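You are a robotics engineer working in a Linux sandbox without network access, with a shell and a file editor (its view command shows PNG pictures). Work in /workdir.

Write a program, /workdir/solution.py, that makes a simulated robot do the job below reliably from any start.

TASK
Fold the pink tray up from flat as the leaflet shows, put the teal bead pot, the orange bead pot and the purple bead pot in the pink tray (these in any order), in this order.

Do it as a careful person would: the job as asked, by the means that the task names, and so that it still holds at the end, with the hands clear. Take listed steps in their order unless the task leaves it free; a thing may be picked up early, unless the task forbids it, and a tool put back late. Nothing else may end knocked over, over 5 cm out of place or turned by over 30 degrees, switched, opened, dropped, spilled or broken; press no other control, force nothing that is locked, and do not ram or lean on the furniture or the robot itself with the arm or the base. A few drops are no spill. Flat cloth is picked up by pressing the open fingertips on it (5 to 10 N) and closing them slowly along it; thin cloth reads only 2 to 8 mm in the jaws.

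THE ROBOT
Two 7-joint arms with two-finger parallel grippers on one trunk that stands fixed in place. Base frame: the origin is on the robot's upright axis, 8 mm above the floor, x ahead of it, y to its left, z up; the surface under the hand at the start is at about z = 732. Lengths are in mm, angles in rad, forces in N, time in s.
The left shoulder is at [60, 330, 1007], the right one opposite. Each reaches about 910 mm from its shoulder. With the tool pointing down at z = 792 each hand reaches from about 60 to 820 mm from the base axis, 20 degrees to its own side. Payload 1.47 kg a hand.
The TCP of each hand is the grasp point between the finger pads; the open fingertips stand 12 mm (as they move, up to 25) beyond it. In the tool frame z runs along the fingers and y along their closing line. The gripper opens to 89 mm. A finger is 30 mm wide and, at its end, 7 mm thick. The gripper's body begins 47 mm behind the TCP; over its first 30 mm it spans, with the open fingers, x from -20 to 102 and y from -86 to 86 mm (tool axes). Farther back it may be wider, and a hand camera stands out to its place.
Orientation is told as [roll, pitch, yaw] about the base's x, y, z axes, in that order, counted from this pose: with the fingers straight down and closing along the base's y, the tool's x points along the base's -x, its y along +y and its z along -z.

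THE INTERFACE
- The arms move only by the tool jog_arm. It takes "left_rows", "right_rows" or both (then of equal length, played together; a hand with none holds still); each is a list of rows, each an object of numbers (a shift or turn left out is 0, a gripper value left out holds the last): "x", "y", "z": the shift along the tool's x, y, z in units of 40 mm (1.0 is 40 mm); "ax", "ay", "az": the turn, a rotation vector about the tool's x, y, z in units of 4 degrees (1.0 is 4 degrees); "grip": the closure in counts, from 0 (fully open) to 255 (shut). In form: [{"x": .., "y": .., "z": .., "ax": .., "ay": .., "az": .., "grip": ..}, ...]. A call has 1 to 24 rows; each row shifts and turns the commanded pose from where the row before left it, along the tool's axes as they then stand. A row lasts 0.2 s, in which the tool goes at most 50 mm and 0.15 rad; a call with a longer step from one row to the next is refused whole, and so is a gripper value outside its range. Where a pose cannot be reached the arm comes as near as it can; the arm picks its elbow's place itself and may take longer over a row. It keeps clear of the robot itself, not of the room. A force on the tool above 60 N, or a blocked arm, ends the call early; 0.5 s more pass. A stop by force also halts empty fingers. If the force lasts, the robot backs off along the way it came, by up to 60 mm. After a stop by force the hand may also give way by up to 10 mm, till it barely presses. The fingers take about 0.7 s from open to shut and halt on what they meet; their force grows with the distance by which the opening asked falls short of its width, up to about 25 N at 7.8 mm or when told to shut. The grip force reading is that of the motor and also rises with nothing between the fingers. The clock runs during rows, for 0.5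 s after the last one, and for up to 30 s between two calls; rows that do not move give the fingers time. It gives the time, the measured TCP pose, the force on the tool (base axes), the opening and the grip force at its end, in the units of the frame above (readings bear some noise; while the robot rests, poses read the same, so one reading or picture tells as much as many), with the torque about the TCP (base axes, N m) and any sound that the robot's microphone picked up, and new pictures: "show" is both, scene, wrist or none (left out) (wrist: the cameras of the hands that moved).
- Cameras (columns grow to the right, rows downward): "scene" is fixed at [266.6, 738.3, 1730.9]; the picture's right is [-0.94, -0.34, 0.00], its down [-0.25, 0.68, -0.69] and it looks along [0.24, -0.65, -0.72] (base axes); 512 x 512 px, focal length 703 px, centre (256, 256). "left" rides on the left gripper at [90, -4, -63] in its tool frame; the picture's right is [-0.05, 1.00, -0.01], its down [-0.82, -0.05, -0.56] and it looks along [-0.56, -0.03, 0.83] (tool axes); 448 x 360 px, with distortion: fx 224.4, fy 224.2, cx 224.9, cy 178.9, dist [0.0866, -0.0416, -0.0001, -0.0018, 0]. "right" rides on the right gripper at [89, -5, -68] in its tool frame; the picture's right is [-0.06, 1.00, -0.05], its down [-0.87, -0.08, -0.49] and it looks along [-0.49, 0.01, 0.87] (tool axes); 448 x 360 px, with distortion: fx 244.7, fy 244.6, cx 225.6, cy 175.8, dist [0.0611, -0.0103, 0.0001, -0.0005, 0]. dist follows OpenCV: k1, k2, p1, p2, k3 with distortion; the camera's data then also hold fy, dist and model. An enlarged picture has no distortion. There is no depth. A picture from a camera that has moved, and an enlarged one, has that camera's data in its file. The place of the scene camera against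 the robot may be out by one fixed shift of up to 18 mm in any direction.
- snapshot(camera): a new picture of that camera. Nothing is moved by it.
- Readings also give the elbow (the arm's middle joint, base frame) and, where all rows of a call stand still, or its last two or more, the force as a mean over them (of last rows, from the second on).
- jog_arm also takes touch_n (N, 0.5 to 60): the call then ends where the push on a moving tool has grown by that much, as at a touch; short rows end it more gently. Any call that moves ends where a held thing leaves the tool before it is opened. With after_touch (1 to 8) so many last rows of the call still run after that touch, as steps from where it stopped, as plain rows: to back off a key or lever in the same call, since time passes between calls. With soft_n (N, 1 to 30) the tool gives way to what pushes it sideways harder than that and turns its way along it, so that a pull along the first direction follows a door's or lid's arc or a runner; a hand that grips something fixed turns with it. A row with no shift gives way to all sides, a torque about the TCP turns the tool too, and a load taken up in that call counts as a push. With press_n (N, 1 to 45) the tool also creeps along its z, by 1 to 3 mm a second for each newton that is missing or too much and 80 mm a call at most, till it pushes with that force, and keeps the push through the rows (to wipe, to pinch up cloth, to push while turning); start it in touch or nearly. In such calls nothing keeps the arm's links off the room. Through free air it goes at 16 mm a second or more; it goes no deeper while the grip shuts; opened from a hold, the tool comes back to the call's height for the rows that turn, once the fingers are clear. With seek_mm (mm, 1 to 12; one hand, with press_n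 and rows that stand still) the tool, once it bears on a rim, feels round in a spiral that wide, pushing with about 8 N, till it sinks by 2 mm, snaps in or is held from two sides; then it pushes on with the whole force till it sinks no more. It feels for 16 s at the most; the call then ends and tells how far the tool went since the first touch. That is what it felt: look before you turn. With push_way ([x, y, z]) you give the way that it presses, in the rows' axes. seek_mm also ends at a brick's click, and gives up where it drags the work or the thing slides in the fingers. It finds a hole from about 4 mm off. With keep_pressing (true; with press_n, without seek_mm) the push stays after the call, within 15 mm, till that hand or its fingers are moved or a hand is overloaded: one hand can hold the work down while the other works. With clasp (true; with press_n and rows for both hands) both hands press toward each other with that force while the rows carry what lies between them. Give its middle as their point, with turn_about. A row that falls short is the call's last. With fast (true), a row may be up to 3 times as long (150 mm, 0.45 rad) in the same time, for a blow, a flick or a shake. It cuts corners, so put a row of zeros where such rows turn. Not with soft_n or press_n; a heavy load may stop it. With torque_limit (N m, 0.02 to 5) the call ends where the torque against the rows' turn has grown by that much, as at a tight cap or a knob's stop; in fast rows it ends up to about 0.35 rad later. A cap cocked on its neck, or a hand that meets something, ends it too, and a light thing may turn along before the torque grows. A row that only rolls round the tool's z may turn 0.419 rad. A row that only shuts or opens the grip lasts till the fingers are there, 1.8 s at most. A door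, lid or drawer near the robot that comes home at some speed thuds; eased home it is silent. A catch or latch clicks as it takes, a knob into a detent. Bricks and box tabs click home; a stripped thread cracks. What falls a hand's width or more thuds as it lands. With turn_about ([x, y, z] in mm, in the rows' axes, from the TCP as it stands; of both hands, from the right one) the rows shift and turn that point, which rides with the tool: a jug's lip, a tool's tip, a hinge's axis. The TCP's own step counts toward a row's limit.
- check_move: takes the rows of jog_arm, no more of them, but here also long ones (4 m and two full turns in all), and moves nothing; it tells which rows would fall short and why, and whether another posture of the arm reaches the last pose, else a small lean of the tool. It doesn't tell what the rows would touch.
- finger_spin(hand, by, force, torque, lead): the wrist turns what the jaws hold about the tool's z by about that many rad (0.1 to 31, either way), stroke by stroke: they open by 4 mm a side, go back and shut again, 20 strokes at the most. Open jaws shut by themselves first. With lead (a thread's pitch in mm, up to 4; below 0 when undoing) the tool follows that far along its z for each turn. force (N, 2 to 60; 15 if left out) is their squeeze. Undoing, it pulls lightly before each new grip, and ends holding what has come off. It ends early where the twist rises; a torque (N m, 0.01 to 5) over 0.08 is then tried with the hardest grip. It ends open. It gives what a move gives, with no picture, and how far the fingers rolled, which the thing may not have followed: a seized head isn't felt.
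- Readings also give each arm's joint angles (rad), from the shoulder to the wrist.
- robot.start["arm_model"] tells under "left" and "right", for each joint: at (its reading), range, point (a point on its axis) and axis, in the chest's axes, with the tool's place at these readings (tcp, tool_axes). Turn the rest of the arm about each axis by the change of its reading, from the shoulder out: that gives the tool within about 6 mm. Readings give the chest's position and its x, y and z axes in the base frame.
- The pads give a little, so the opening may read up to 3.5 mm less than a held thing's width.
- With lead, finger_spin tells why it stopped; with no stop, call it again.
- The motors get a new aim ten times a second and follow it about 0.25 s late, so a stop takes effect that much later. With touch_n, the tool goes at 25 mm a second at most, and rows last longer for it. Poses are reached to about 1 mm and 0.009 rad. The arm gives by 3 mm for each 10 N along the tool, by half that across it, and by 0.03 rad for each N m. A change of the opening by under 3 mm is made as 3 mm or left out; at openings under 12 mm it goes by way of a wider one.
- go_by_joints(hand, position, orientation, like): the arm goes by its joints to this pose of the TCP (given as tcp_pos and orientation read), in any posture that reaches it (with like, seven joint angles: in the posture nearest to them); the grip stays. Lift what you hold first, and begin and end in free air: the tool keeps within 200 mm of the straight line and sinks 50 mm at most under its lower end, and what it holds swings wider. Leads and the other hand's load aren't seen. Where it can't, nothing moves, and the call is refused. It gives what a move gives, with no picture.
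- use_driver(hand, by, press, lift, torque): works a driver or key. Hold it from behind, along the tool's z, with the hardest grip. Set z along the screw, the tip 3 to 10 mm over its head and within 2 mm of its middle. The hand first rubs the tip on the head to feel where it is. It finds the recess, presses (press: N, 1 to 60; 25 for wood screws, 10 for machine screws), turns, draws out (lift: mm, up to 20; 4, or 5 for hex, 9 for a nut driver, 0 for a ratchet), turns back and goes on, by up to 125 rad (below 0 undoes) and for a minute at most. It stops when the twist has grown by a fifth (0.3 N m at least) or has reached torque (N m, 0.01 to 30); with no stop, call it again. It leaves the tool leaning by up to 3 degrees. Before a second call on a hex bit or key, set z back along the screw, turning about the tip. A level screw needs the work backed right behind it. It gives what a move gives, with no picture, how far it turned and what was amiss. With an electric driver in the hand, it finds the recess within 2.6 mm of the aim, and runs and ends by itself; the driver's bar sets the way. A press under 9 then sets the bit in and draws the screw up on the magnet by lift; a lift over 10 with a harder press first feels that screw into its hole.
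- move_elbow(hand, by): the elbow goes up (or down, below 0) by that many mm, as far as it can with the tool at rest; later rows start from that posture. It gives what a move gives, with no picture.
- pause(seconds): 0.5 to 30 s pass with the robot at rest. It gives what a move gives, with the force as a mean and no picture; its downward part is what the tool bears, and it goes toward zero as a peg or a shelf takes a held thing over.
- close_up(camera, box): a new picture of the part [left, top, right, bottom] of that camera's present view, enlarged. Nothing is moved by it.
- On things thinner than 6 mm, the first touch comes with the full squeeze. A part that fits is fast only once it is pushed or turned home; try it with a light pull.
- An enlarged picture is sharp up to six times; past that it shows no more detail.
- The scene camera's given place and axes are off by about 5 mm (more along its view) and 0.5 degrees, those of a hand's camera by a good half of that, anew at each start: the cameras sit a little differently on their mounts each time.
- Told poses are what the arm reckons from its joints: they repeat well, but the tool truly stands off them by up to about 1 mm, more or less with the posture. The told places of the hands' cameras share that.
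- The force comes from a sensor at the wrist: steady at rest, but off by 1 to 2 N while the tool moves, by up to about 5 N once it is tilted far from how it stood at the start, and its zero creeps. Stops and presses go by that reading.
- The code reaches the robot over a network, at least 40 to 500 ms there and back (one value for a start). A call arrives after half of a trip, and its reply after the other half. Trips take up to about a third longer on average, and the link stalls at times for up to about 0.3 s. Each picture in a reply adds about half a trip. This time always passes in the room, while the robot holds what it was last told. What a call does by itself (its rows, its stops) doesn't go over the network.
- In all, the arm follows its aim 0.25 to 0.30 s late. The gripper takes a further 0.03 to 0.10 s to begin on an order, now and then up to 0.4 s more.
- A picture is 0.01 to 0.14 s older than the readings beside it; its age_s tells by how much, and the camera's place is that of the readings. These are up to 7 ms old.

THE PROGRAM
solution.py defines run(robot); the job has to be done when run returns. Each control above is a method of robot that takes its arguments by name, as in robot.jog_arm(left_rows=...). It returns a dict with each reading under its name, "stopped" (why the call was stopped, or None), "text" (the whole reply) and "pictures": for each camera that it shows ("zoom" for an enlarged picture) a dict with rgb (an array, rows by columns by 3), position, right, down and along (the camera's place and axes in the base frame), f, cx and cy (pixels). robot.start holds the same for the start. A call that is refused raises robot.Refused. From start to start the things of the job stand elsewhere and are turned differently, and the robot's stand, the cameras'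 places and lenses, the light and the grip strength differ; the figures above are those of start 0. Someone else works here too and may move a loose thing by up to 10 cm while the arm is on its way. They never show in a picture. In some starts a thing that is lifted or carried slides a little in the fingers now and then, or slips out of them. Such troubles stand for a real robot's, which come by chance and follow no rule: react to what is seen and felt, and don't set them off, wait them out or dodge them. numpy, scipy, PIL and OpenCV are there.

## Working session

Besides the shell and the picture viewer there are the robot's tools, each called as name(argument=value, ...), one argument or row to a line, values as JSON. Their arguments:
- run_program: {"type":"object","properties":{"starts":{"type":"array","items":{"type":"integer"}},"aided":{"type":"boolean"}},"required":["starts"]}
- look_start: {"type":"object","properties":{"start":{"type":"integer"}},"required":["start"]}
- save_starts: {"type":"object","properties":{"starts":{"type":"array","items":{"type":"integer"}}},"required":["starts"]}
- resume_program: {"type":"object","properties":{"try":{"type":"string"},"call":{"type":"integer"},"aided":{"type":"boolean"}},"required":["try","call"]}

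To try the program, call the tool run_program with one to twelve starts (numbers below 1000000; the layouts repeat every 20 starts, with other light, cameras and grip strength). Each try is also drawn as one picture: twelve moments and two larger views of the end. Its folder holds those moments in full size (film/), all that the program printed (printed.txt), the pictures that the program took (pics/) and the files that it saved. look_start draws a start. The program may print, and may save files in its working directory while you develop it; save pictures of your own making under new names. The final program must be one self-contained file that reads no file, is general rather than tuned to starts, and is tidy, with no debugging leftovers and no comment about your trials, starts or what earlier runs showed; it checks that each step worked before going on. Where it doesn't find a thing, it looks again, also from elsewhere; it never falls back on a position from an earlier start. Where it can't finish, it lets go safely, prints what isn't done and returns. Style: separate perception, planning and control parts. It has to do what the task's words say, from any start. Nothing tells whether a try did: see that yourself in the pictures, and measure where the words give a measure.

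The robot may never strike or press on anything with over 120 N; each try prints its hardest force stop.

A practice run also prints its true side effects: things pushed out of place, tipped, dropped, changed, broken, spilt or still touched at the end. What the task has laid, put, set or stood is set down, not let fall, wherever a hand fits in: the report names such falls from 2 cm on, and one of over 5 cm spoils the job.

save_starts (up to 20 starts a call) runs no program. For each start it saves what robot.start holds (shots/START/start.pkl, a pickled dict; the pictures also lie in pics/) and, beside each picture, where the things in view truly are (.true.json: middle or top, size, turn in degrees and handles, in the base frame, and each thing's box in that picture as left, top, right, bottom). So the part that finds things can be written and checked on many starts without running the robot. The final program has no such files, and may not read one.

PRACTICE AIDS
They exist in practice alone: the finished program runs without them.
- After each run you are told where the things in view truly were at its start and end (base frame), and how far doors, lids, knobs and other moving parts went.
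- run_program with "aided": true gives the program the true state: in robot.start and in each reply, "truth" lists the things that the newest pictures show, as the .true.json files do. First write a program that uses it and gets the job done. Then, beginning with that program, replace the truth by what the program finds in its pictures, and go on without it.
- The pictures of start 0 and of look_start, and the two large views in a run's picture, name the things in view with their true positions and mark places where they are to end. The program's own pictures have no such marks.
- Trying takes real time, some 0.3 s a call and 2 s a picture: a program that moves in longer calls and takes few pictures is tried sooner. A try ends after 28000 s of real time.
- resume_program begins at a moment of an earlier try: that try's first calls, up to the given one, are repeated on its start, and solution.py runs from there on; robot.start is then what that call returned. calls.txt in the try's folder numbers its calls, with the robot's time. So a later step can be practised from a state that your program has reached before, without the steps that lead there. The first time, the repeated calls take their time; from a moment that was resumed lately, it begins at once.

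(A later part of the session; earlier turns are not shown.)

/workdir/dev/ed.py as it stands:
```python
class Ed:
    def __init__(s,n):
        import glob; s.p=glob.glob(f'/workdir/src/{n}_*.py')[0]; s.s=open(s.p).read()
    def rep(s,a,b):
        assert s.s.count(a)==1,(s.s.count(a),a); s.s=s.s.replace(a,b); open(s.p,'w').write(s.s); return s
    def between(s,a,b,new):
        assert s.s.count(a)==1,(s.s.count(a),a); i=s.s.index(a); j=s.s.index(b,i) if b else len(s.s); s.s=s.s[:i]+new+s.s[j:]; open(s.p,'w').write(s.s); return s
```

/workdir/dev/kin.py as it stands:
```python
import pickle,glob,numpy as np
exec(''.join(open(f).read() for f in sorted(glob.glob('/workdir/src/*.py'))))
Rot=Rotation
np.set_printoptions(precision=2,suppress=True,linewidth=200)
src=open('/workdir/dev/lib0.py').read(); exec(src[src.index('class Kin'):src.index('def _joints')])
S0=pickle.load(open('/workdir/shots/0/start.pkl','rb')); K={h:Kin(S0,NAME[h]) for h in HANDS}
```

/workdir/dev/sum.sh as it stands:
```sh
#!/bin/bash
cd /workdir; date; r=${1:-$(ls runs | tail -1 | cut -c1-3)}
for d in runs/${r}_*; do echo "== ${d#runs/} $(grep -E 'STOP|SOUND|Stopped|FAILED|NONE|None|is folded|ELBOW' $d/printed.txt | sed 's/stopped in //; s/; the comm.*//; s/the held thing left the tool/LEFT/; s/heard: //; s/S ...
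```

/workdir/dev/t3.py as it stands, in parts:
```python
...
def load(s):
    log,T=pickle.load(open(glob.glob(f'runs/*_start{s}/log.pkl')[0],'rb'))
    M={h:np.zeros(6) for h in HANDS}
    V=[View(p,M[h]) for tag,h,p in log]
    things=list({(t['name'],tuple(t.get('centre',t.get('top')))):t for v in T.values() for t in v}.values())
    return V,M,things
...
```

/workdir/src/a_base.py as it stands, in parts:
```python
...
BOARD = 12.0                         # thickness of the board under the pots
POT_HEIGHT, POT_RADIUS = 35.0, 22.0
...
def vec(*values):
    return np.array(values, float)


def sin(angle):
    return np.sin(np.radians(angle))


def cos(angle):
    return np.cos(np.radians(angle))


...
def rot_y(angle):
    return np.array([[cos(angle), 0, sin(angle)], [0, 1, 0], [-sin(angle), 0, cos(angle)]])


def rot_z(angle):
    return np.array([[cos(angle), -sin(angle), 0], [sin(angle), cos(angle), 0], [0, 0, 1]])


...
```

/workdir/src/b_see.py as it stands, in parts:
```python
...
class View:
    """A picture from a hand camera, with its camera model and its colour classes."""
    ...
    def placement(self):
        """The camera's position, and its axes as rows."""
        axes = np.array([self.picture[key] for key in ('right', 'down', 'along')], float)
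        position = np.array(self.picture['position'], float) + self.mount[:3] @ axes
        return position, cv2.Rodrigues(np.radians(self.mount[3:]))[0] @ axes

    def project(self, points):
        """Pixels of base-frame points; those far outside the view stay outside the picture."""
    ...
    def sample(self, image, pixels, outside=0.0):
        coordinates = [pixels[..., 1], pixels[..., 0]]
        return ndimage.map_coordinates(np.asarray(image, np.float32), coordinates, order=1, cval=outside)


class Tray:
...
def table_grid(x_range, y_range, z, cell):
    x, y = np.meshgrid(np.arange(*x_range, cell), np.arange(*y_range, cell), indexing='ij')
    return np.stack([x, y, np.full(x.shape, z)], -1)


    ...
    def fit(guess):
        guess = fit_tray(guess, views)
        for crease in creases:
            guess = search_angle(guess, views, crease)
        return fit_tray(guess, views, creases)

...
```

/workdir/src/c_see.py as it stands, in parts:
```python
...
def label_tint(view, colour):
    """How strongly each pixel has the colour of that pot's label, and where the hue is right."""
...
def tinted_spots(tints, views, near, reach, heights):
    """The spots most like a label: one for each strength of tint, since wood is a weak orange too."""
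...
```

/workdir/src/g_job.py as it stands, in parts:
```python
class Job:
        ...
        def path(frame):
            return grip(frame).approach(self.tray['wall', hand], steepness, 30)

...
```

run_program(
  starts=[155,171,198,199,161],
  aided=true,
)

```text
start 155: the program ran to its end; ended at 689 s after 386 calls; force stops 0; side effects: none; picture: runs/072_start155/film.png
truly, at the start (base frame, mm): pink tray middle [478.0, 138.0, 734.0], turned -155.0 degrees; bead pot middle [429.0, -146.0, 764.0], turned 132.0 degrees; pink tray inside top [480.0, 134.0, 735.0], turned -155.0 degrees; bead pot middle [508.0, -124.0, 764.0], turned -163.0 degrees; bead pot middle [585.0, -83.0, 764.0], turned 0.0 degrees; glue bottle middle [510.0, -292.0, 821.0], turned 88.0 degrees; pink tray front wall middle [443.0, 211.0, 734.0], turned to -0.0 degrees (shut 90.0, open 0.0); pink tray right front ear middle [337.0, 159.0, 734.0], turned to -0.0 degrees (shut 90.0, open 0.0); pot board middle [500.0, -118.0, 740.0], turned -72.0 degrees; pink tray right outer wall middle [371.0, 87.0, 734.0], turned to 0.0 degrees (shut 90.0, open 0.0); bottle of distilled water middle [655.0, -220.0, 829.0], turned 67.0 degrees; pink tray right wall top middle [348.0, 76.0, 734.0], turned to -0.0 degrees (shut 90.0, open 0.0); pink tray left front ear middle [552.0, 261.0, 734.0], turned to -0.0 degrees (shut 90.0, open 0.0); pink tray back wall middle [513.0, 64.0, 734.0], turned to -0.0 degrees (shut 90.0, open 0.0); pink tray right inner wall middle [325.0, 65.0, 734.0], turned to -0.0 degrees (shut 90.0, open 0.0); pink tray left outer wall middle [586.0, 188.0, 734.0], turned to 0.0 degrees (shut 90.0, open 0.0)
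truly, at the end (base frame, mm): pink tray middle [457.0, 170.0, 734.0], turned -91.0 degrees; bead pot middle [456.0, 116.0, 753.0], turned 131.0 degrees; pink tray inside top [461.0, 170.0, 735.0], turned -91.0 degrees; bead pot middle [456.0, 170.0, 753.0], turned -177.0 degrees; bead pot middle [457.0, 224.0, 753.0], turned 0.0 degrees; pink tray right wall top middle [455.0, 77.0, 781.0], turned to 88.7 degrees (shut 90.0, open 0.0); pink tray left wall top middle [458.0, 264.0, 781.0], turned to 88.8 degrees (shut 90.0, open 0.0); pink tray right outer wall middle [455.0, 74.0, 758.0], turned to 89.4 degrees (shut 90.0, open 0.0); pink tray left outer wall middle [458.0, 266.0, 758.0], turned to 89.4 degrees (shut 90.0, open 0.0); pink tray right inner wall middle [455.0, 79.0, 758.0], turned to 91.8 degrees (shut 90.0, open 0.0); pink tray left inner wall middle [458.0, 261.0, 758.0], turned to 90.3 degrees (shut 90.0, open 0.0); pink tray right front ear middle [422.0, 77.0, 756.0], turned to 89.5 degrees (shut 90.0, open 0.0); pink tray left front ear middle [425.0, 264.0, 756.0], turned to 89.5 degrees (shut 90.0, open 0.0); pink tray right back ear middle [488.0, 76.0, 756.0], turned to 89.5 degrees (shut 90.0, open 0.0); pink tray left back ear middle [491.0, 263.0, 756.0], turned to 89.5 degrees (shut 90.0, open 0.0); pink tray front wall middle [398.0, 171.0, 758.0], turned to 89.2 degrees (shut 90.0, open 0.0)
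truly, parts that move: pink tray front wall turns from 90 (shut) to 0 (open) degrees: -0 at the start, -0 to 135.6 on the way, 89.2 at the end; pink tray right front ear turns from 90 (shut) to 0 (open) degrees: -0 at the start, -0.1 to 121.5 on the way, 89.5 at the end; pink tray right outer wall turns from 90 (shut) to 0 (open) degrees: 0 at the start, 0 to 90.5 on the way, 89.4 at the end; pink tray right wall top turns from 90 (shut) to 0 (open) degrees: -0 at the start, -0 to 100.2 on the way, 88.7 at the end; pink tray left front ear turns from 90 (shut) to 0 (open) degrees: -0 at the start, -0.2 to 118.6 on the way, 89.5 at the end; pink tray back wall turns from 90 (shut) to 0 (open) degrees: -0 at the start, -0 to 136.3 on the way, 89.2 at the end; pink tray right inner wall turns from 90 (shut) to 0 (open) degrees: -0 at the start, -0 to 106.6 on the way, 91.8 at the end; pink tray left outer wall turns from 90 (shut) to 0 (open) degrees: 0 at the start, 0 to 90.6 on the way, 89.4 at the end

start 171: the program ran to its end; ended at 648 s after 359 calls; force stops 0; side effects: none; picture: runs/072_start171/film.png
truly, at the start (base frame, mm): pink tray middle [445.0, 198.0, 733.0], turned -85.0 degrees; bead pot middle [393.0, -86.0, 763.0], turned -40.0 degrees; pink tray inside top [449.0, 198.0, 734.0], turned -85.0 degrees; bead pot middle [446.0, -138.0, 763.0], turned 85.0 degrees; bead pot middle [517.0, -174.0, 763.0], turned 85.0 degrees; pot board middle [453.0, -138.0, 738.0], turned -127.0 degrees; pink tray right inner wall middle [460.0, 29.0, 733.0], turned to -0.0 degrees (shut 90.0, open 0.0); pink tray right wall top middle [458.0, 54.0, 733.0], turned to -0.0 degrees (shut 90.0, open 0.0); pink tray front wall middle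 [364.0, 191.0, 733.0], turned to -0.0 degrees (shut 90.0, open 0.0); pink tray left front ear middle [355.0, 309.0, 733.0], turned to -0.0 degrees (shut 90.0, open 0.0); pink tray right outer wall middle [456.0, 79.0, 733.0], turned to 0.0 degrees (shut 90.0, open 0.0); pink tray left outer wall middle [435.0, 316.0, 733.0], turned to 0.0 degrees (shut 90.0, open 0.0); pink tray right front ear middle [376.0, 72.0, 733.0], turned to -0.0 degrees (shut 90.0, open 0.0); bottle of distilled water middle [572.0, -363.0, 827.0], turned 2.0 degrees; pink tray left wall top middle [433.0, 342.0, 733.0], turned to -0.0 degrees (shut 90.0, open 0.0); pink tray right back ear middle [535.0, 87.0, 733.0], turned to -0.0 degrees (shut 90.0, open 0.0)
truly, at the end (base frame, mm): pink tray middle [422.0, 187.0, 733.0], turned -87.0 degrees; bead pot middle [419.0, 241.0, 752.0], turned -52.0 degrees; pink tray inside top [426.0, 187.0, 734.0], turned -87.0 degrees; bead pot middle [423.0, 187.0, 752.0], turned 73.0 degrees; bead pot middle [423.0, 132.0, 752.0], turned 87.0 degrees; pink tray right wall top middle [427.0, 93.0, 779.0], turned to 87.6 degrees (shut 90.0, open 0.0); pink tray left wall top middle [417.0, 280.0, 779.0], turned to 88.6 degrees (shut 90.0, open 0.0); pink tray right outer wall middle [427.0, 91.0, 756.0], turned to 89.4 degrees (shut 90.0, open 0.0); pink tray left outer wall middle [417.0, 283.0, 756.0], turned to 89.4 degrees (shut 90.0, open 0.0); pink tray right inner wall middle [427.0, 95.0, 756.0], turned to 92.9 degrees (shut 90.0, open 0.0); pink tray left inner wall middle [418.0, 278.0, 756.0], turned to 90.5 degrees (shut 90.0, open 0.0); pink tray right back ear middle [460.0, 95.0, 755.0], turned to 89.5 degrees (shut 90.0, open 0.0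); pink tray right front ear middle [393.0, 92.0, 755.0], turned to 89.5 degrees (shut 90.0, open 0.0); pink tray left front ear middle [384.0, 279.0, 755.0], turned to 89.5 degrees (shut 90.0, open 0.0); pink tray left back ear middle [451.0, 282.0, 755.0], turned to 89.5 degrees (shut 90.0, open 0.0); pink tray back wall middle [481.0, 190.0, 756.0], turned to 89.2 degrees (shut 90.0, open 0.0)
truly, parts that move: pink tray right inner wall turns from 90 (shut) to 0 (open) degrees: -0 at the start, -0 to 106.6 on the way, 92.9 at the end; pink tray right wall top turns from 90 (shut) to 0 (open) degrees: -0 at the start, -0 to 100.3 on the way, 87.6 at the end; pink tray front wall turns from 90 (shut) to 0 (open) degrees: -0 at the start, -0 to 135.6 on the way, 89.2 at the end; pink tray left front ear turns from 90 (shut) to 0 (open) degrees: -0 at the start, -0.1 to 120.9 on the way, 89.5 at the end; pink tray right outer wall turns from 90 (shut) to 0 (open) degrees: 0 at the start, 0 to 90.5 on the way, 89.4 at the end; pink tray left outer wall turns from 90 (shut) to 0 (open) degrees: 0 at the start, 0 to 90.6 on the way, 89.4 at the end; pink tray right front ear turns from 90 (shut) to 0 (open) degrees: -0 at the start, -0.1 to 118.7 on the way, 89.5 at the end; pink tray left wall top turns from 90 (shut) to 0 (open) degrees: -0 at the start, -0 to 100.5 on the way, 88.6 at the end

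start 198: the program ran to its end; ended at 833 s after 605 calls; force stops 0; side effects: none; picture: runs/072_start198/film.png
truly, at the start (base frame, mm): pink tray middle [473.0, 53.0, 737.0], turned 112.0 degrees; bead pot middle [297.0, -184.0, 764.0], turned -74.0 degrees; pink tray inside top [469.0, 51.0, 738.0], turned 112.0 degrees; bead pot middle [390.0, -173.0, 764.0], turned 0.0 degrees; bead pot middle [468.0, -189.0, 764.0], turned 10.0 degrees; pink tray back wall middle [397.0, 22.0, 737.0], turned to -0.0 degrees (shut 90.0, open 0.0); pink tray right outer wall middle [427.0, 163.0, 737.0], turned to 0.0 degrees (shut 90.0, open 0.0); pink tray front wall middle [548.0, 84.0, 737.0], turned to -0.0 degrees (shut 90.0, open 0.0); pink tray right wall top middle [418.0, 186.0, 737.0], turned to -0.0 degrees (shut 90.0, open 0.0); pink tray right back ear middle [353.0, 132.0, 737.0], turned to -0.0 degrees (shut 90.0, open 0.0); pink tray right front ear middle [501.0, 193.0, 737.0], turned to -0.0 degrees (shut 90.0, open 0.0); pink tray right inner wall middle [408.0, 209.0, 737.0], turned to -0.0 degrees (shut 90.0, open 0.0); pink tray left outer wall middle [518.0, -57.0, 737.0], turned to 0.0 degrees (shut 90.0, open 0.0); pink tray left back ear middle [444.0, -87.0, 737.0], turned to 0.0 degrees (shut 90.0, open 0.0); pink tray left front ear middle [592.0, -26.0, 737.0], turned to -0.0 degrees (shut 90.0, open 0.0); pink tray left wall top middle [528.0, -81.0, 737.0], turned to -0.0 degrees (shut 90.0, open 0.0)
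truly, at the end (base frame, mm): pink tray middle [419.0, 124.0, 737.0], turned 88.0 degrees; bead pot middle [297.0, -184.0, 764.0], turned -74.0 degrees; pink tray inside top [415.0, 124.0, 738.0], turned 88.0 degrees; bead pot middle [418.0, 5.0, 755.0], turned -81.0 degrees; bead pot middle [468.0, -190.0, 764.0], turned 9.0 degrees; pink tray left wall top middle [416.0, 30.0, 783.0], turned to 89.3 degrees (shut 90.0, open 0.0); pink tray left inner wall middle [416.0, 32.0, 760.0], turned to 91.2 degrees (shut 90.0, open 0.0); pink tray left outer wall middle [416.0, 28.0, 760.0], turned to 89.4 degrees (shut 90.0, open 0.0); pink tray back wall middle [360.0, 126.0, 760.0], turned to 88.9 degrees (shut 90.0, open 0.0); pink tray front wall middle [478.0, 122.0, 760.0], turned to 88.9 degrees (shut 90.0, open 0.0); pink tray right wall top middle [422.0, 217.0, 783.0], turned to 89.2 degrees (shut 90.0, open 0.0); pink tray right outer wall middle [422.0, 220.0, 760.0], turned to 89.4 degrees (shut 90.0, open 0.0); pot board middle [390.0, -180.0, 741.0], turned -94.0 degrees; brooch back middle [654.0, 519.0, 772.0], turned -143.0 degrees; gift tray leaflet middle [718.0, 187.0, 868.0], turned -85.0 degrees; steel bench block middle [654.0, 519.0, 750.0], turned -143.0 degrees
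truly, parts that move: pink tray back wall turns from 90 (shut) to 0 (open) degrees: -0 at the start, -0 to 135.8 on the way, 88.9 at the end; pink tray right outer wall turns from 90 (shut) to 0 (open) degrees: 0 at the start, 0 to 90.6 on the way, 89.4 at the end; pink tray front wall turns from 90 (shut) to 0 (open) degrees: -0 at the start, -0 to 136.3 on the way, 88.9 at the end; pink tray right wall top turns from 90 (shut) to 0 (open) degrees: -0 at the start, -0 to 101.1 on the way, 89.2 at the end; pink tray right back ear turns from 90 (shut) to 0 (open) degrees: -0 at the start, -0 to 119.6 on the way, 89.5 at the end; pink tray right front ear turns from 90 (shut) to 0 (open) degrees: -0 at the start, -0.3 to 120.7 on the way, 89.5 at the end; pink tray right inner wall turns from 90 (shut) to 0 (open) degrees: -0 at the start, -0 to 105.6 on the way, 89.9 at the end; pink tray left outer wall turns from 90 (shut) to 0 (open) degrees: 0 at the start, 0 to 90.5 on the way, 89.4 at the end

start 199: the program ran to its end; ended at 705 s after 388 calls; force stops 0; side effects: none; picture: runs/072_start199/film.png
truly, at the start (base frame, mm): pink tray middle [566.0, 123.0, 748.0], turned -67.0 degrees; bead pot middle [467.0, -221.0, 779.0], turned -77.0 degrees; pink tray inside top [570.0, 125.0, 749.0], turned -67.0 degrees; bead pot middle [468.0, -125.0, 779.0], turned 110.0 degrees; bead pot middle [465.0, -52.0, 779.0], turned -130.0 degrees; pink tray left front ear middle [447.0, 202.0, 748.0], turned to -0.0 degrees (shut 90.0, open 0.0); pink tray front wall middle [491.0, 91.0, 748.0], turned to -0.0 degrees (shut 90.0, open 0.0); pink tray left outer wall middle [520.0, 233.0, 748.0], turned to 0.0 degrees (shut 90.0, open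 0.0); pink tray left wall top middle [510.0, 256.0, 748.0], turned to -0.0 degrees (shut 90.0, open 0.0); pink tray left inner wall middle [501.0, 279.0, 748.0], turned to -0.0 degrees (shut 90.0, open 0.0); pink tray left back ear middle [594.0, 264.0, 748.0], turned to 0.0 degrees (shut 90.0, open 0.0); pot board middle [467.0, -139.0, 754.0], turned 4.0 degrees; bottle of distilled water middle [453.0, -412.0, 843.0], turned 151.0 degrees; pink tray right front ear middle [539.0, -17.0, 748.0], turned to -0.0 degrees (shut 90.0, open 0.0); pink tray back wall middle [642.0, 155.0, 748.0], turned to -0.0 degrees (shut 90.0, open 0.0); pink tray right outer wall middle [613.0, 13.0, 748.0], turned to 0.0 degrees (shut 90.0, open 0.0)
truly, at the end (base frame, mm): pink tray middle [474.0, 151.0, 748.0], turned -87.0 degrees; bead pot middle [475.0, 96.0, 768.0], turned -74.0 degrees; pink tray inside top [478.0, 151.0, 749.0], turned -87.0 degrees; bead pot middle [473.0, 151.0, 768.0], turned 113.0 degrees; bead pot middle [470.0, 204.0, 768.0], turned -128.0 degrees; pink tray right wall top middle [478.0, 57.0, 794.0], turned to 88.9 degrees (shut 90.0, open 0.0); pink tray left wall top middle [469.0, 244.0, 794.0], turned to 88.4 degrees (shut 90.0, open 0.0); pink tray right outer wall middle [478.0, 55.0, 771.0], turned to 89.4 degrees (shut 90.0, open 0.0); pink tray left outer wall middle [469.0, 247.0, 771.0], turned to 89.4 degrees (shut 90.0, open 0.0); pink tray right inner wall middle [478.0, 59.0, 772.0], turned to 91.7 degrees (shut 90.0, open 0.0); pink tray left inner wall middle [469.0, 241.0, 772.0], turned to 90.6 degrees (shut 90.0, open 0.0); pink tray right front ear middle [444.0, 56.0, 770.0], turned to 89.5 degrees (shut 90.0, open 0.0);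 pink tray left front ear middle [436.0, 243.0, 770.0], turned to 89.5 degrees (shut 90.0, open 0.0); pink tray right back ear middle [511.0, 59.0, 770.0], turned to 89.5 degrees (shut 90.0, open 0.0); pink tray left back ear middle [503.0, 246.0, 770.0], turned to 89.5 degrees (shut 90.0, open 0.0); pink tray front wall middle [415.0, 148.0, 771.0], turned to 89.3 degrees (shut 90.0, open 0.0)
truly, parts that move: pink tray left front ear turns from 90 (shut) to 0 (open) degrees: -0 at the start, -0.2 to 119.9 on the way, 89.5 at the end; pink tray front wall turns from 90 (shut) to 0 (open) degrees: -0 at the start, -0 to 135.7 on the way, 89.3 at the end; pink tray left outer wall turns from 90 (shut) to 0 (open) degrees: 0 at the start, 0 to 90.5 on the way, 89.4 at the end; pink tray left wall top turns from 90 (shut) to 0 (open) degrees: -0 at the start, -0 to 100.1 on the way, 88.4 at the end; pink tray left inner wall turns from 90 (shut) to 0 (open) degrees: -0 at the start, -0 to 92.8 on the way, 90.6 at the end; pink tray left back ear turns from 90 (shut) to 0 (open) degrees: 0 at the start, -0.2 to 120.9 on the way, 89.5 at the end; pink tray right front ear turns from 90 (shut) to 0 (open) degrees: -0 at the start, -0.1 to 120.8 on the way, 89.5 at the end; pink tray back wall turns from 90 (shut) to 0 (open) degrees: -0 at the start, -0 to 135.8 on the way, 89.3 at the end

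start 161: the program ran to its end; ended at 898 s after 518 calls; force stops 0; side effects: none; picture: runs/072_start161/film.png
truly, at the start (base frame, mm): pink tray middle [429.0, 90.0, 742.0], turned -109.0 degrees; bead pot middle [452.0, -106.0, 771.0], turned 94.0 degrees; pink tray inside top [433.0, 88.0, 743.0], turned -109.0 degrees; bead pot middle [434.0, -188.0, 771.0], turned 171.0 degrees; bead pot middle [454.0, -258.0, 770.0], turned -139.0 degrees; pink tray back wall middle [506.0, 63.0, 742.0], turned to -0.0 degrees (shut 90.0, open 0.0); pot board middle [448.0, -185.0, 748.0], turned -177.0 degrees; pink tray front wall middle [352.0, 117.0, 742.0], turned to -0.0 degrees (shut 90.0, open 0.0); pink tray left outer wall middle [469.0, 202.0, 742.0], turned to -0.0 degrees (shut 90.0, open 0.0); pink tray left back ear middle [544.0, 175.0, 742.0], turned to 0.0 degrees (shut 90.0, open 0.0); gift tray leaflet middle [671.0, 170.0, 874.0], turned -95.0 degrees; pink tray right outer wall middle [389.0, -22.0, 742.0], turned to -0.1 degrees (shut 90.0, open 0.0); pink tray left wall top middle [477.0, 226.0, 742.0], turned to 0.0 degrees (shut 90.0, open 0.0); pink tray right inner wall middle [373.0, -70.0, 742.0], turned to 0.0 degrees (shut 90.0, open 0.0); pink tray right back ear middle [465.0, -49.0, 742.0], turned to -0.0 degrees (shut 90.0, open 0.0); pink tray left front ear middle [393.0, 228.0, 742.0], turned to -0.0 degrees (shut 90.0, open 0.0)
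truly, at the end (base frame, mm): pink tray middle [390.0, 172.0, 742.0], turned -89.0 degrees; bead pot middle [386.0, 227.0, 759.0], turned 95.0 degrees; pink tray inside top [394.0, 172.0, 743.0], turned -89.0 degrees; bead pot middle [388.0, 172.0, 759.0], turned 172.0 degrees; bead pot middle [390.0, 120.0, 759.0], turned 153.0 degrees; pink tray right wall top middle [391.0, 79.0, 788.0], turned to 89.2 degrees (shut 90.0, open 0.0); pink tray left wall top middle [389.0, 266.0, 788.0], turned to 88.5 degrees (shut 90.0, open 0.0); pink tray right outer wall middle [391.0, 76.0, 765.0], turned to 89.4 degrees (shut 90.0, open 0.0); pink tray left outer wall middle [388.0, 268.0, 765.0], turned to 89.4 degrees (shut 90.0, open 0.0); pink tray right inner wall middle [391.0, 81.0, 766.0], turned to 91.3 degrees (shut 90.0, open 0.0); pink tray left inner wall middle [389.0, 263.0, 766.0], turned to 90.6 degrees (shut 90.0, open 0.0); pink tray right back ear middle [424.0, 79.0, 764.0], turned to 89.5 degrees (shut 90.0, open 0.0); pink tray right front ear middle [357.0, 78.0, 764.0], turned to 89.5 degrees (shut 90.0, open 0.0); pink tray left front ear middle [355.0, 266.0, 764.0], turned to 89.5 degrees (shut 90.0, open 0.0); pink tray left back ear middle [422.0, 266.0, 764.0], turned to 89.5 degrees (shut 90.0, open 0.0); pink tray back wall middle [448.0, 173.0, 765.0], turned to 89.2 degrees (shut 90.0, open 0.0)
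truly, parts that move: pink tray back wall turns from 90 (shut) to 0 (open) degrees: -0 at the start, -0 to 136.2 on the way, 89.2 at the end; pink tray front wall turns from 90 (shut) to 0 (open) degrees: -0 at the start, -0 to 135.6 on the way, 89.2 at the end; pink tray left outer wall turns from 90 (shut) to 0 (open) degrees: -0 at the start, -0 to 90.6 on the way, 89.4 at the end; pink tray left back ear turns from 90 (shut) to 0 (open) degrees: 0 at the start, -0.3 to 121.1 on the way, 89.5 at the end; pink tray right outer wall turns from 90 (shut) to 0 (open) degrees: -0.1 at the start, -0.1 to 90.5 on the way, 89.4 at the end; pink tray left wall top turns from 90 (shut) to 0 (open) degrees: 0 at the start, 0 to 101.1 on the way, 88.5 at the end; pink tray right inner wall turns from 90 (shut) to 0 (open) degrees: 0 at the start, 0 to 106.9 on the way, 91.3 at the end; pink tray right back ear turns from 90 (shut) to 0 (open) degrees: -0 at the start, -0.3 to 120 on the way, 89.5 at the end
```

```bash
cd /workdir && dev/sum.sh | cut -c1-420; for s in 198 161; do echo == $s; sed -n '/pack_pots/,$p' runs/072_start$s/printed.txt | grep -v '^ *$' | cut -c1-110 | head -34; done
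```

```text
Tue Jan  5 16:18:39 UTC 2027
== 072_start155 273 cc|300 cc|OK|ELBOW (-442, 5)| pg2 tw5 ro2 pk3
== 072_start161 303 cc|330 cc|STOP 404 row 10 (right hand): LEFT|STOP 480 row 6 (right hand): LEFT|OK|ELBOW (-442, 349)| pg1 tw5 ro2 pk6
== 072_start171 STOP 236 row 3 (left hand): LEFT|247 cc|273 cc|OK|ELBOW (-439, 4)| pg1 tw5 ro2 pk3
== 072_start198 276 cc|303 cc|STOP 337 row 13 (right hand): LEFT|361 lid orange None |381 lid orange None |389 lid orange None |409 lid orange None |419 lid orange None |429 lid orange None |449 lid orange None |459 lid orange None |467 lid orange None |487 lid orange None |497 lid orange None |507 lid orange None |515 lid orange None |535 lid orange None |545 lid orange None |555 lid orange None |575 lid orange None
== 072_start199 275 cc|292 cc|OK|ELBOW (-439, 4)| pg2 tw5 ro2 pk3
== 198
313 pack_pots
   324 lid teal [ 297.3 -183.4  785.3] [0.3 0.6 3.3]
   324 lid orange [ 389.5 -173.8  784.5] [-0.5  0.2  2.5]
   324 lid purple [ 467.6 -189.6  784.3] [-0.4  0.4  2.3]
324 pick_pot orange
   332 lid orange [ 389.6 -172.8  784.5] [-0.4  1.2  2.5]
   334 lid orange [ 388.7 -171.9  784.5] [-1.3  2.1  2.5]
   336 grip -1 39.6 
336 set_pot_down orange
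  STOP 337 stopped in row 13 (right hand): the held thing left the tool; the commanded pose is now th
   340 see [418.2 124.   -1.9] 0.98  | err[-0.8  0.   0.1] efL90 efR90 enL90 iL90 iR91 oL89 oR89 tL89 tR89 wf8
   343 see [418.3 124.1  -1.9] 0.97  | err[-0.7  0.1  0.1] efL90 enL90 enR90 iL90 iR91 oL89 oR89 tL89 tR89 wf8
   353 lid orange [413.2   6.4 767.3] [ -4.8   1.4 -11.7]
353 pick_pot orange
   361 lid orange None 
   371 lid orange [413.3   6.4 767. ] [ -4.7   1.4 -12. ]
371 pick_pot orange
   379 lid orange [413.1  10.6 776.1] [-4.9  5.6 -2.9]
   381 lid orange None 
   389 lid orange None 
   399 lid orange [413.2   6.4 766.5] [ -4.8   1.4 -12.5]
399 pick_pot orange
   407 lid orange [412.7  10.3 775.8] [-5.3  5.3 -3.2]
   409 lid orange None 
   417 lid orange [413.1  11.  776.8] [-4.9  6.  -2.2]
   419 lid orange None 
   427 lid orange [412.9  10.3 775.8] [-5.1  5.3 -3.2]
   429 lid orange None 
   437 lid orange [413.2  10.7 776.3] [-4.8  5.7 -2.7]
439 pick_pot orange
   447 lid orange [413.   10.2 775.4] [-5.   5.2 -3.6]
   449 lid orange None 
   457 lid orange [413.2  10.3 775.7] [-4.8  5.3 -3.3]
   459 lid orange None 
== 161
340 pack_pots
   351 lid teal [ 451.6 -104.6  788.4] [ 0.6 -1.6  2.4]
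   351 lid orange [ 433.4 -184.8  788.1] [ 1.4 -0.8  2.1]
   351 lid purple [ 453.1 -255.3  788.4] [ 1.1 -0.3  2.4]
351 pick_pot teal
   359 lid teal [ 451.9 -104.   788.1] [ 0.9 -1.   2.1]
   361 lid teal [ 451.3 -104.1  788.1] [ 0.3 -1.1  2.1]
   363 grip -1 38.6 
363 set_pot_down teal
   366 see [388.  169.5   0. ] 0.82  | err[-1.  -2.5 -1. ] efL90 efR90 enL90 enR90 iL91 iR91 oL89 tL88 tR89 wf
371 pick_pot orange
   379 lid orange [ 432.8 -185.4  787.2] [ 0.8 -1.4  1.2]
   381 lid orange [ 432.4 -185.6  787.2] [ 0.4 -1.6  1.2]
   383 grip -1 38.2 
383 set_pot_down orange
   386 see [388.8 170.8   0.6] 0.76  | err[-0.2 -1.2 -0.4] efL90 efR90 enL90 enR90 iL91 iR91 oL89 tL88 tR89 wf
391 pick_pot purple
   399 lid purple [ 452.3 -256.2  787.5] [ 0.3 -1.2  1.5]
   401 lid purple [ 452.  -256.2  787.5] [-0.  -1.2  1.5]
   403 grip -1 38.6 
403 set_pot_down purple
  STOP 404 stopped in row 10 (right hand): the held thing left the tool; the commanded pose is now th
   407 see [388.5 168.8   0.2] 0.88  | err[-1.5 -3.2 -0.8] efR90 enL90 enR90 iL91 iR91 oL89 oR89 tL88 tR89 wf8
   417 lid purple [ 432.2 -139.4  780.4] [  2.2  -0.4 -13.6]
417 pick_pot purple
   425 lid purple [ 432.1 -137.   786.1] [ 2.1  2.  -7.9]
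   427 lid purple [ 436.1 -133.5  786.1] [ 6.1  5.5 -7.9]
   435 lid purple [ 432.3 -133.9  790.4] [ 2.3  5.1 -3.6]
   437 lid purple [ 436.3 -128.9  790.4] [ 6.3 10.1 -3.6]
   445 lid purple [ 432.1 -135.9  786.7] [ 2.1  3.1 -7.3]
   447 lid purple [ 431.8 -129.7  786.7] [ 1.8  9.3 -7.3]
   455 lid purple [ 432.3 -133.4  790.8] [ 2.3  5.6 -3.2]
457 pick_pot purple
   465 lid purple [ 432.1 -133.6  789.3] [ 2.1  5.4 -4.7]
```

```bash
cd /workdir && cat > dev/l1.py <<'EOF'
exec(open('/workdir/dev/kin.py').read())
from PIL import Image
rows=[]
for run,calls,c in (('072_start198',(353,379,381),(418,5,756)),('072_start161',(417,425,427),(430,-139,774)),('072_start198',(324,332,334),(390,-173,764))):
    log=pickle.load(open(f'runs/{run}/views.pkl','rb')); row=[]
    for n in calls:
        l=[l for l in log if l[0]=='lid' and l[1]==n][0]
        for p,m in l[4]:
            v=View(p,m); u=v.project(vec(*c)); d=np.linalg.norm(v.placement()[0]-c); r=45*p['f']/d
            row.append(np.array(Image.fromarray(np.asarray(p['rgb'],np.uint8)).crop((u[0]-r,u[1]-r,u[0]+r,u[1]+r)).resize((220,220),Image.BICUBIC)))
    rows.append(np.hstack(row))
Image.fromarray(np.vstack(rows)).save('dev/m.png')
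EOF
python3 dev/l1.py
```

```text
(no output)
```

View /workdir/dev/m.png

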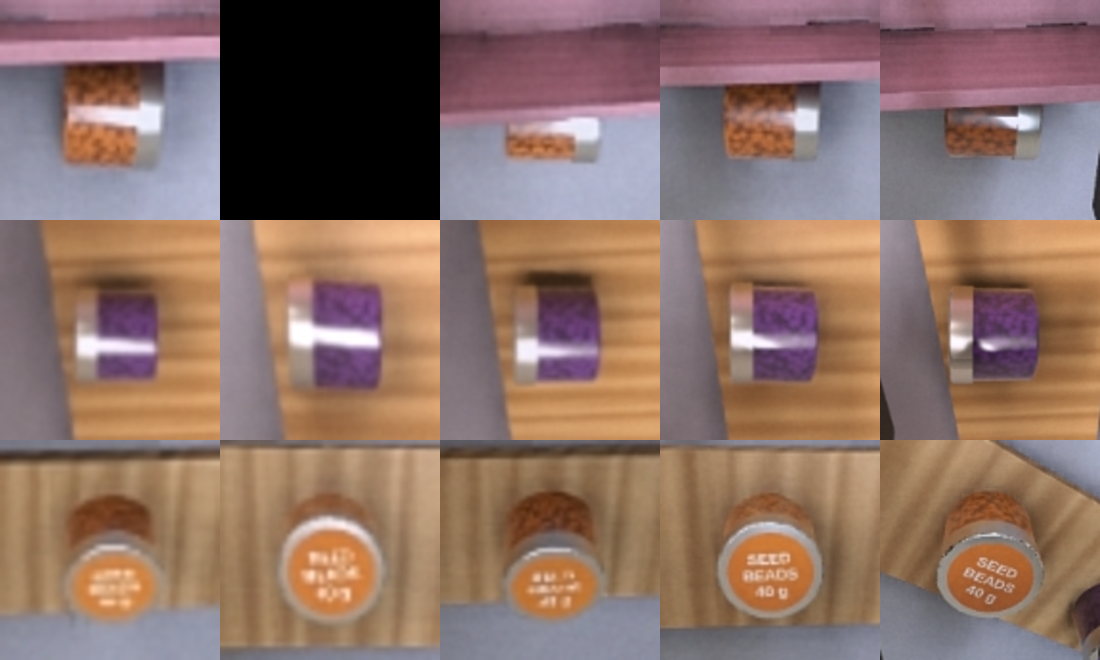

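```bash
cd /workdir && cp -r src dev/src_before_lying && python3 - <<'EOF'
import sys; sys.path.insert(0,'/workdir/dev')
from ed import Ed
c=Ed('c')
c.s+='''

Pot = namedtuple('Pot', 'middle axis')       # the axis points to the lid


def coloured_patches(axis):
    """Patches of a pot's beads and of its label: their places from its middle, and normals as long as they are large."""
    ring = np.array([(cos(angle), sin(angle), 0) for angle in range(0, 360, 20)])
    patches = [(19 * ring + (0, 0, z), 40 * ring) for z in (-14, -8, -2, 4)]
    patches += [(radius * ring + (0, 0, side * POT_HEIGHT / 2), 0 * ring + (0, 0, side * 2 * radius))
                for side, radius in ((-1, 3), (-1, 9), (-1, 16), (1, 3), (1, 8), (1, 14))]
    turn = rot_z(np.degrees(np.arctan2(axis[1], axis[0]))) @ rot_y(np.degrees(np.arccos(axis[2])))
    return [np.vstack(part) @ turn.T for part in zip(*patches)]


def bead_votes(view, colour, spot):
    """For each pixel, whether it is more like the pot at the spot or like what is round it."""
    tint, hue = (view.redness, view.wood) if colour == 'orange' else label_tint(view, colour)
    tint = ndimage.grey_closing(np.maximum(tint * hue, 0), 3)
    grid = table_grid((-50, 51), (-50, 51), -15, 2.0)
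    samples, distance = view.sample(tint, view.project(spot + grid)), np.hypot(grid[..., 0], grid[..., 1])
    peak, ground = np.percentile(samples[distance < 25], 90), np.percentile(samples[distance > 40], 75)
    votes = np.clip(tint - max((peak + ground) / 2, 0.15), -0.1, 0.1)
    return votes * np.where(view.dark, 0, np.where(view.pink & (votes < 0), 0.4, 1))      # these may hide the pot


def fit_pot(colour, views, spot, table_z):
    """How the pot near the spot stands or lies, on the table or the board, and how well that fits the views."""
    votes = [bead_votes(view, colour, spot) for view in views]

    def best_place(pot, reach, cell):
        points, normals = coloured_patches(pot.axis)
        middles = pot.middle + table_grid((-reach, reach + 1), (-reach, reach + 1), 0, cell).reshape(-1, 3)
        score = 0
        for view, vote in zip(views, votes):
            sight = view.placement()[0] - pot.middle
            areas = normals @ sight / np.linalg.norm(sight)
            score = score + view.sample(vote, view.project(middles[:, None] + points[areas > 0])) @ areas[areas > 0]
        return pot._replace(middle=middles[score.argmax()]), score.max() / len(views)

    axes = [vec(0, 0, 1), vec(0, 0, -1)] + [vec(cos(angle), sin(angle), 0) for angle in range(0, 360, 20)]
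    guesses = [Pot(vec(*spot[:2], table_z + floor + 20 - 3 * abs(axis[2])), axis) for floor in (0, BOARD) for axis in axes]
    pot, _ = max((best_place(guess, 20, 4.0) for guess in guesses), key=lambda fit: fit[1])
    guesses = [pot._replace(axis=rot_z(turn) @ pot.axis) for turn in range(-16, 17, 4)]
    return max((best_place(guess, 4, 1.0) for guess in guesses), key=lambda fit: fit[1])


def find_pot(colour, views, near, reach, table_z):
    """That pot within reach of near, whichever way up it is; None if it isn't there."""
    tints = [np.multiply(*label_tint(view, colour)) for view in views]
    spots = tinted_spots(tints, views, near, reach, (table_z + 24, table_z + 48))
    pot, score = max((fit_pot(colour, views, spot, table_z) for spot in spots), key=lambda fit: fit[1], default=(None, 0))
    return pot if score > 20 else None
'''
open(c.p,'w').write(c.s)
EOF
cat > dev/l2.py <<'EOF'
exec(open('/workdir/dev/kin.py').read())
import time
np.set_printoptions(precision=1)
for run,calls,z in (('072_start198',(324,332,353,361,379),736.3),('072_start161',(351,417,425),741.3)):
    log=pickle.load(open(f'runs/{run}/views.pkl','rb'))
    for l in log:
        if l[0]=='lid' and l[1] in calls:
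            V=[View(p,m) for p,m in l[4]]; col=l[2]; t=time.time()
            tints = [np.multiply(*label_tint(view, col)) for view in V]
            spots = tinted_spots(tints, V, l[3][0], l[3][1], (z + 24, z + 48))
            fits=[fit_pot(col,V,s,z) for s in spots]; pot,sc=max(fits,key=lambda f:f[1]) if fits else (None,0)
            print(l[1],col,pot and (pot.middle,pot.axis),[round(f[1]) for f in fits],round(time.time()-t,1))
EOF
python3 dev/l2.py
```

```text
324 teal (array([ 296.8, -184.9,  765.3]), array([0., 0., 1.])) [31, 31, 31, 31] 0.5
324 orange (array([ 299.8, -149.9,  756.3]), array([1. , 0.1, 0. ])) [74, 48, 28, 27] 0.5
324 purple (array([ 478.8, -203.9,  756.3]), array([1. , 0.2, 0. ])) [30, 30, 30, 30] 0.5
332 orange (array([ 389.5, -173.8,  765.3]), array([0., 0., 1.])) [60, 38, 53, 53] 0.4
353 orange (array([ 298.8, -149.9,  756.3]), array([1., 0., 0.])) [77, 77, 20] 0.5
361 orange (array([ 337.2, -129.6,  768.3]), array([-1. ,  0.1,  0. ])) [11, 41, 19] 0.3
379 orange (array([ 339.3, -129.6,  768.3]), array([-1. ,  0.1,  0. ])) [45, 25, 18] 0.3
351 teal (array([ 445.6, -115. ,  761.3]), array([-0.9, -0.3,  0. ])) [27, 25, 25, 24] 0.6
351 orange (array([439.6, -76. , 761.3]), array([ 0.6, -0.8,  0. ])) [51, 6, 13, 26] 0.6
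351 purple (array([ 458.6, -269. ,  761.3]), array([1., 0., 0.])) [21, 21, 21, 21] 0.6
417 purple (array([ 430.6, -147. ,  761.3]), array([-1. ,  0.1,  0. ])) [23, 23, 23, 23] 0.6
425 purple (array([ 432.2, -151.4,  761.3]), array([-1.,  0.,  0.])) [31, 31, 33, 32] 0.4
```

```bash
cd /workdir && cat > dev/l3.py <<'EOF'
exec(open('/workdir/dev/kin.py').read())
from PIL import Image
cols=[]
for run,n,c,col in (('072_start198',379,(418,5,756),'orange'),('072_start161',425,(430,-139,774),'purple'),('072_start198',332,(390,-173,764),'orange'),('072_start161',359,(451,-103,770),'teal'),('072_start161',379,(432,-184,770),'orange'),('072_start161',399,(452,-256,770),'purple')):
    log=pickle.load(open(f'runs/{run}/views.pkl','rb'))
    l=[l for l in log if l[0]=='lid' and l[1]==n][0]
    p,m=l[4][-1]
    v=View(p,m); u=v.project(vec(*c)); d=np.linalg.norm(v.placement()[0]-c); r=50*p['f']/d
    g=lambda a:np.array(Image.fromarray(np.clip(a,0,255).astype(np.uint8)).convert('RGB').crop((u[0]-r,u[1]-r,u[0]+r,u[1]+r)).resize((180,180),Image.BICUBIC))
    tint, hue = (v.redness, v.wood) if col == 'orange' else label_tint(v, col)
    cols.append(np.vstack([g(p['rgb']),g(tint*255),g(hue*255),g(bead_votes(v,col,vec(*c)+(0,0,15))*1270+127)]))
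Image.fromarray(np.hstack(cols)).save('dev/m.png')
EOF
python3 dev/l3.py
```

```text
(no output)
```

View /workdir/dev/m.png

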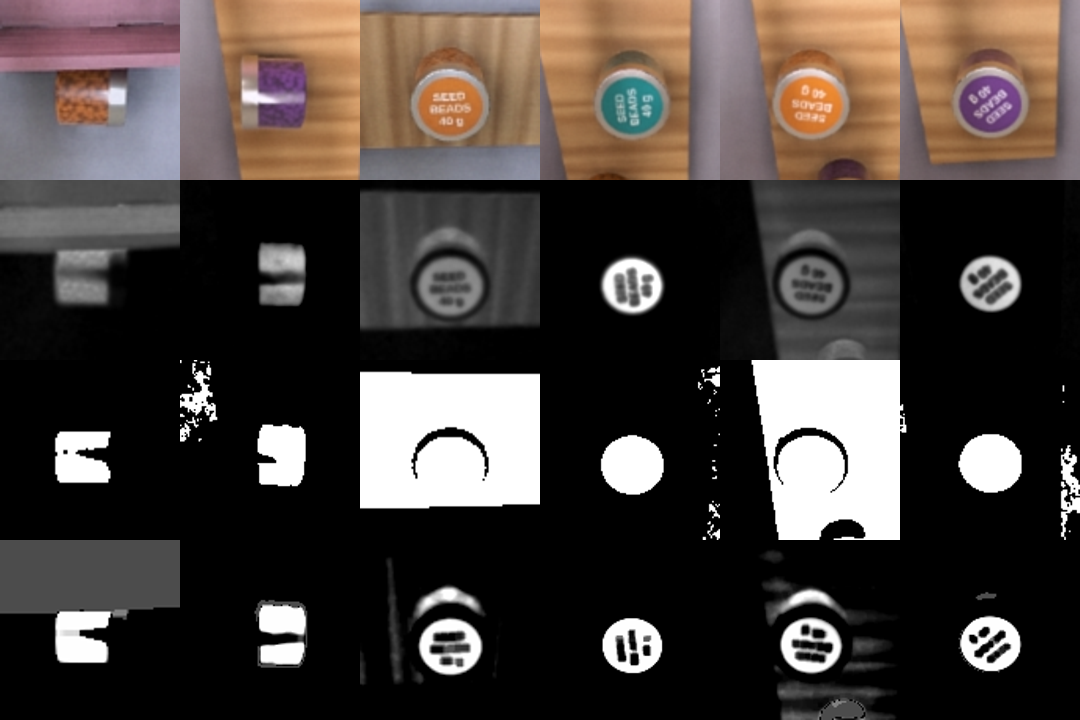

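```bash
cd /workdir && cat > dev/l4.py <<'EOF'
exec(open('/workdir/dev/kin.py').read())
out=[]
for d in sorted(glob.glob('runs/06[369]_*')+glob.glob('runs/072*')):
    log=pickle.load(open(d+'/views.pkl','rb'))
    L=[l for l in log if l[0]=='lid' and l[2]=='orange' and l[3][1]==130 and len(l[4])==2]
    if not L: continue
    l=L[0]; v=View(*l[4][-1]); c=l[3][0]
    g=table_grid((-60,61),(-60,61),0,1.); r=np.hypot(g[...,0],g[...,1])
    u=v.project(c+g); lab=v.sample(v.redness,u)[r<16]; lb=v.sample(v.blueness,u)[r<16]
    u=v.project(c+g-(0,0,35)); w=(v.sample(v.wood,u)>.9)&(r>40); wr=v.sample(v.redness,u)[w]; wb=v.sample(v.blueness,u)[w]
    out.append('%s L%.2f/%.2f W%.2f,%.2f/%.2f'%(d[-3:],np.percentile(lab,80),-np.percentile(lb,20),np.median(wr),np.percentile(wr,95),-np.median(wb)))
for i in range(0,len(out),4): print(' | '.join(out[i:i+4]))
EOF
python3 dev/l4.py
```

```text
120 L0.48/0.99 W0.24,0.31/0.39 | 121 L0.42/0.78 W0.21,0.28/0.33 | 122 L0.48/0.74 W0.26,0.31/0.35 | 123 L0.44/0.86 W0.25,0.30/0.35
124 L0.36/1.08 W0.23,0.29/0.38 | 125 L0.48/0.88 W0.22,0.26/0.37 | 126 L0.42/0.74 W0.24,0.30/0.33 | 130 L0.36/0.93 W0.21,0.29/0.35
131 L0.45/0.83 W0.21,0.25/0.41 | 135 L0.45/0.87 W0.19,0.26/0.33 | 136 L0.48/0.72 W0.21,0.27/0.30 | 128 L0.45/1.02 W0.21,0.27/0.44
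129 L0.47/0.88 W0.26,0.33/0.34 | 132 L0.42/0.97 W0.21,0.27/0.39 | 133 L0.48/0.96 W0.23,0.28/0.47 | 134 L0.56/0.91 W0.28,0.34/0.39
138 L0.44/0.64 W0.23,0.28/0.34 | 139 L0.41/0.85 W0.23,0.29/0.35 | 147 L0.46/0.90 W0.24,0.30/0.36 | 152 L0.47/1.16 W0.23,0.30/0.47
158 L0.52/1.22 W0.25,0.32/0.51 | 137 L0.53/1.20 W0.22,0.27/0.39 | 141 L0.42/1.12 W0.27,0.34/0.45 | 145 L0.39/1.58 W0.24,0.29/0.48
148 L0.49/0.87 W0.28,0.34/0.37 | 151 L0.49/0.96 W0.23,0.27/0.36 | 156 L0.42/1.27 W0.20,0.26/0.36 | 157 L0.48/0.60 W0.23,0.28/0.29
178 L0.48/0.74 W0.24,0.29/0.38 | 179 L0.56/0.90 W0.25,0.31/0.41 | 155 L0.48/1.04 W0.23,0.28/0.42 | 161 L0.46/0.92 W0.22,0.29/0.42
171 L0.41/0.83 W0.21,0.25/0.36 | 198 L0.52/0.77 W0.24,0.30/0.40 | 199 L0.57/0.78 W0.25,0.31/0.41
```

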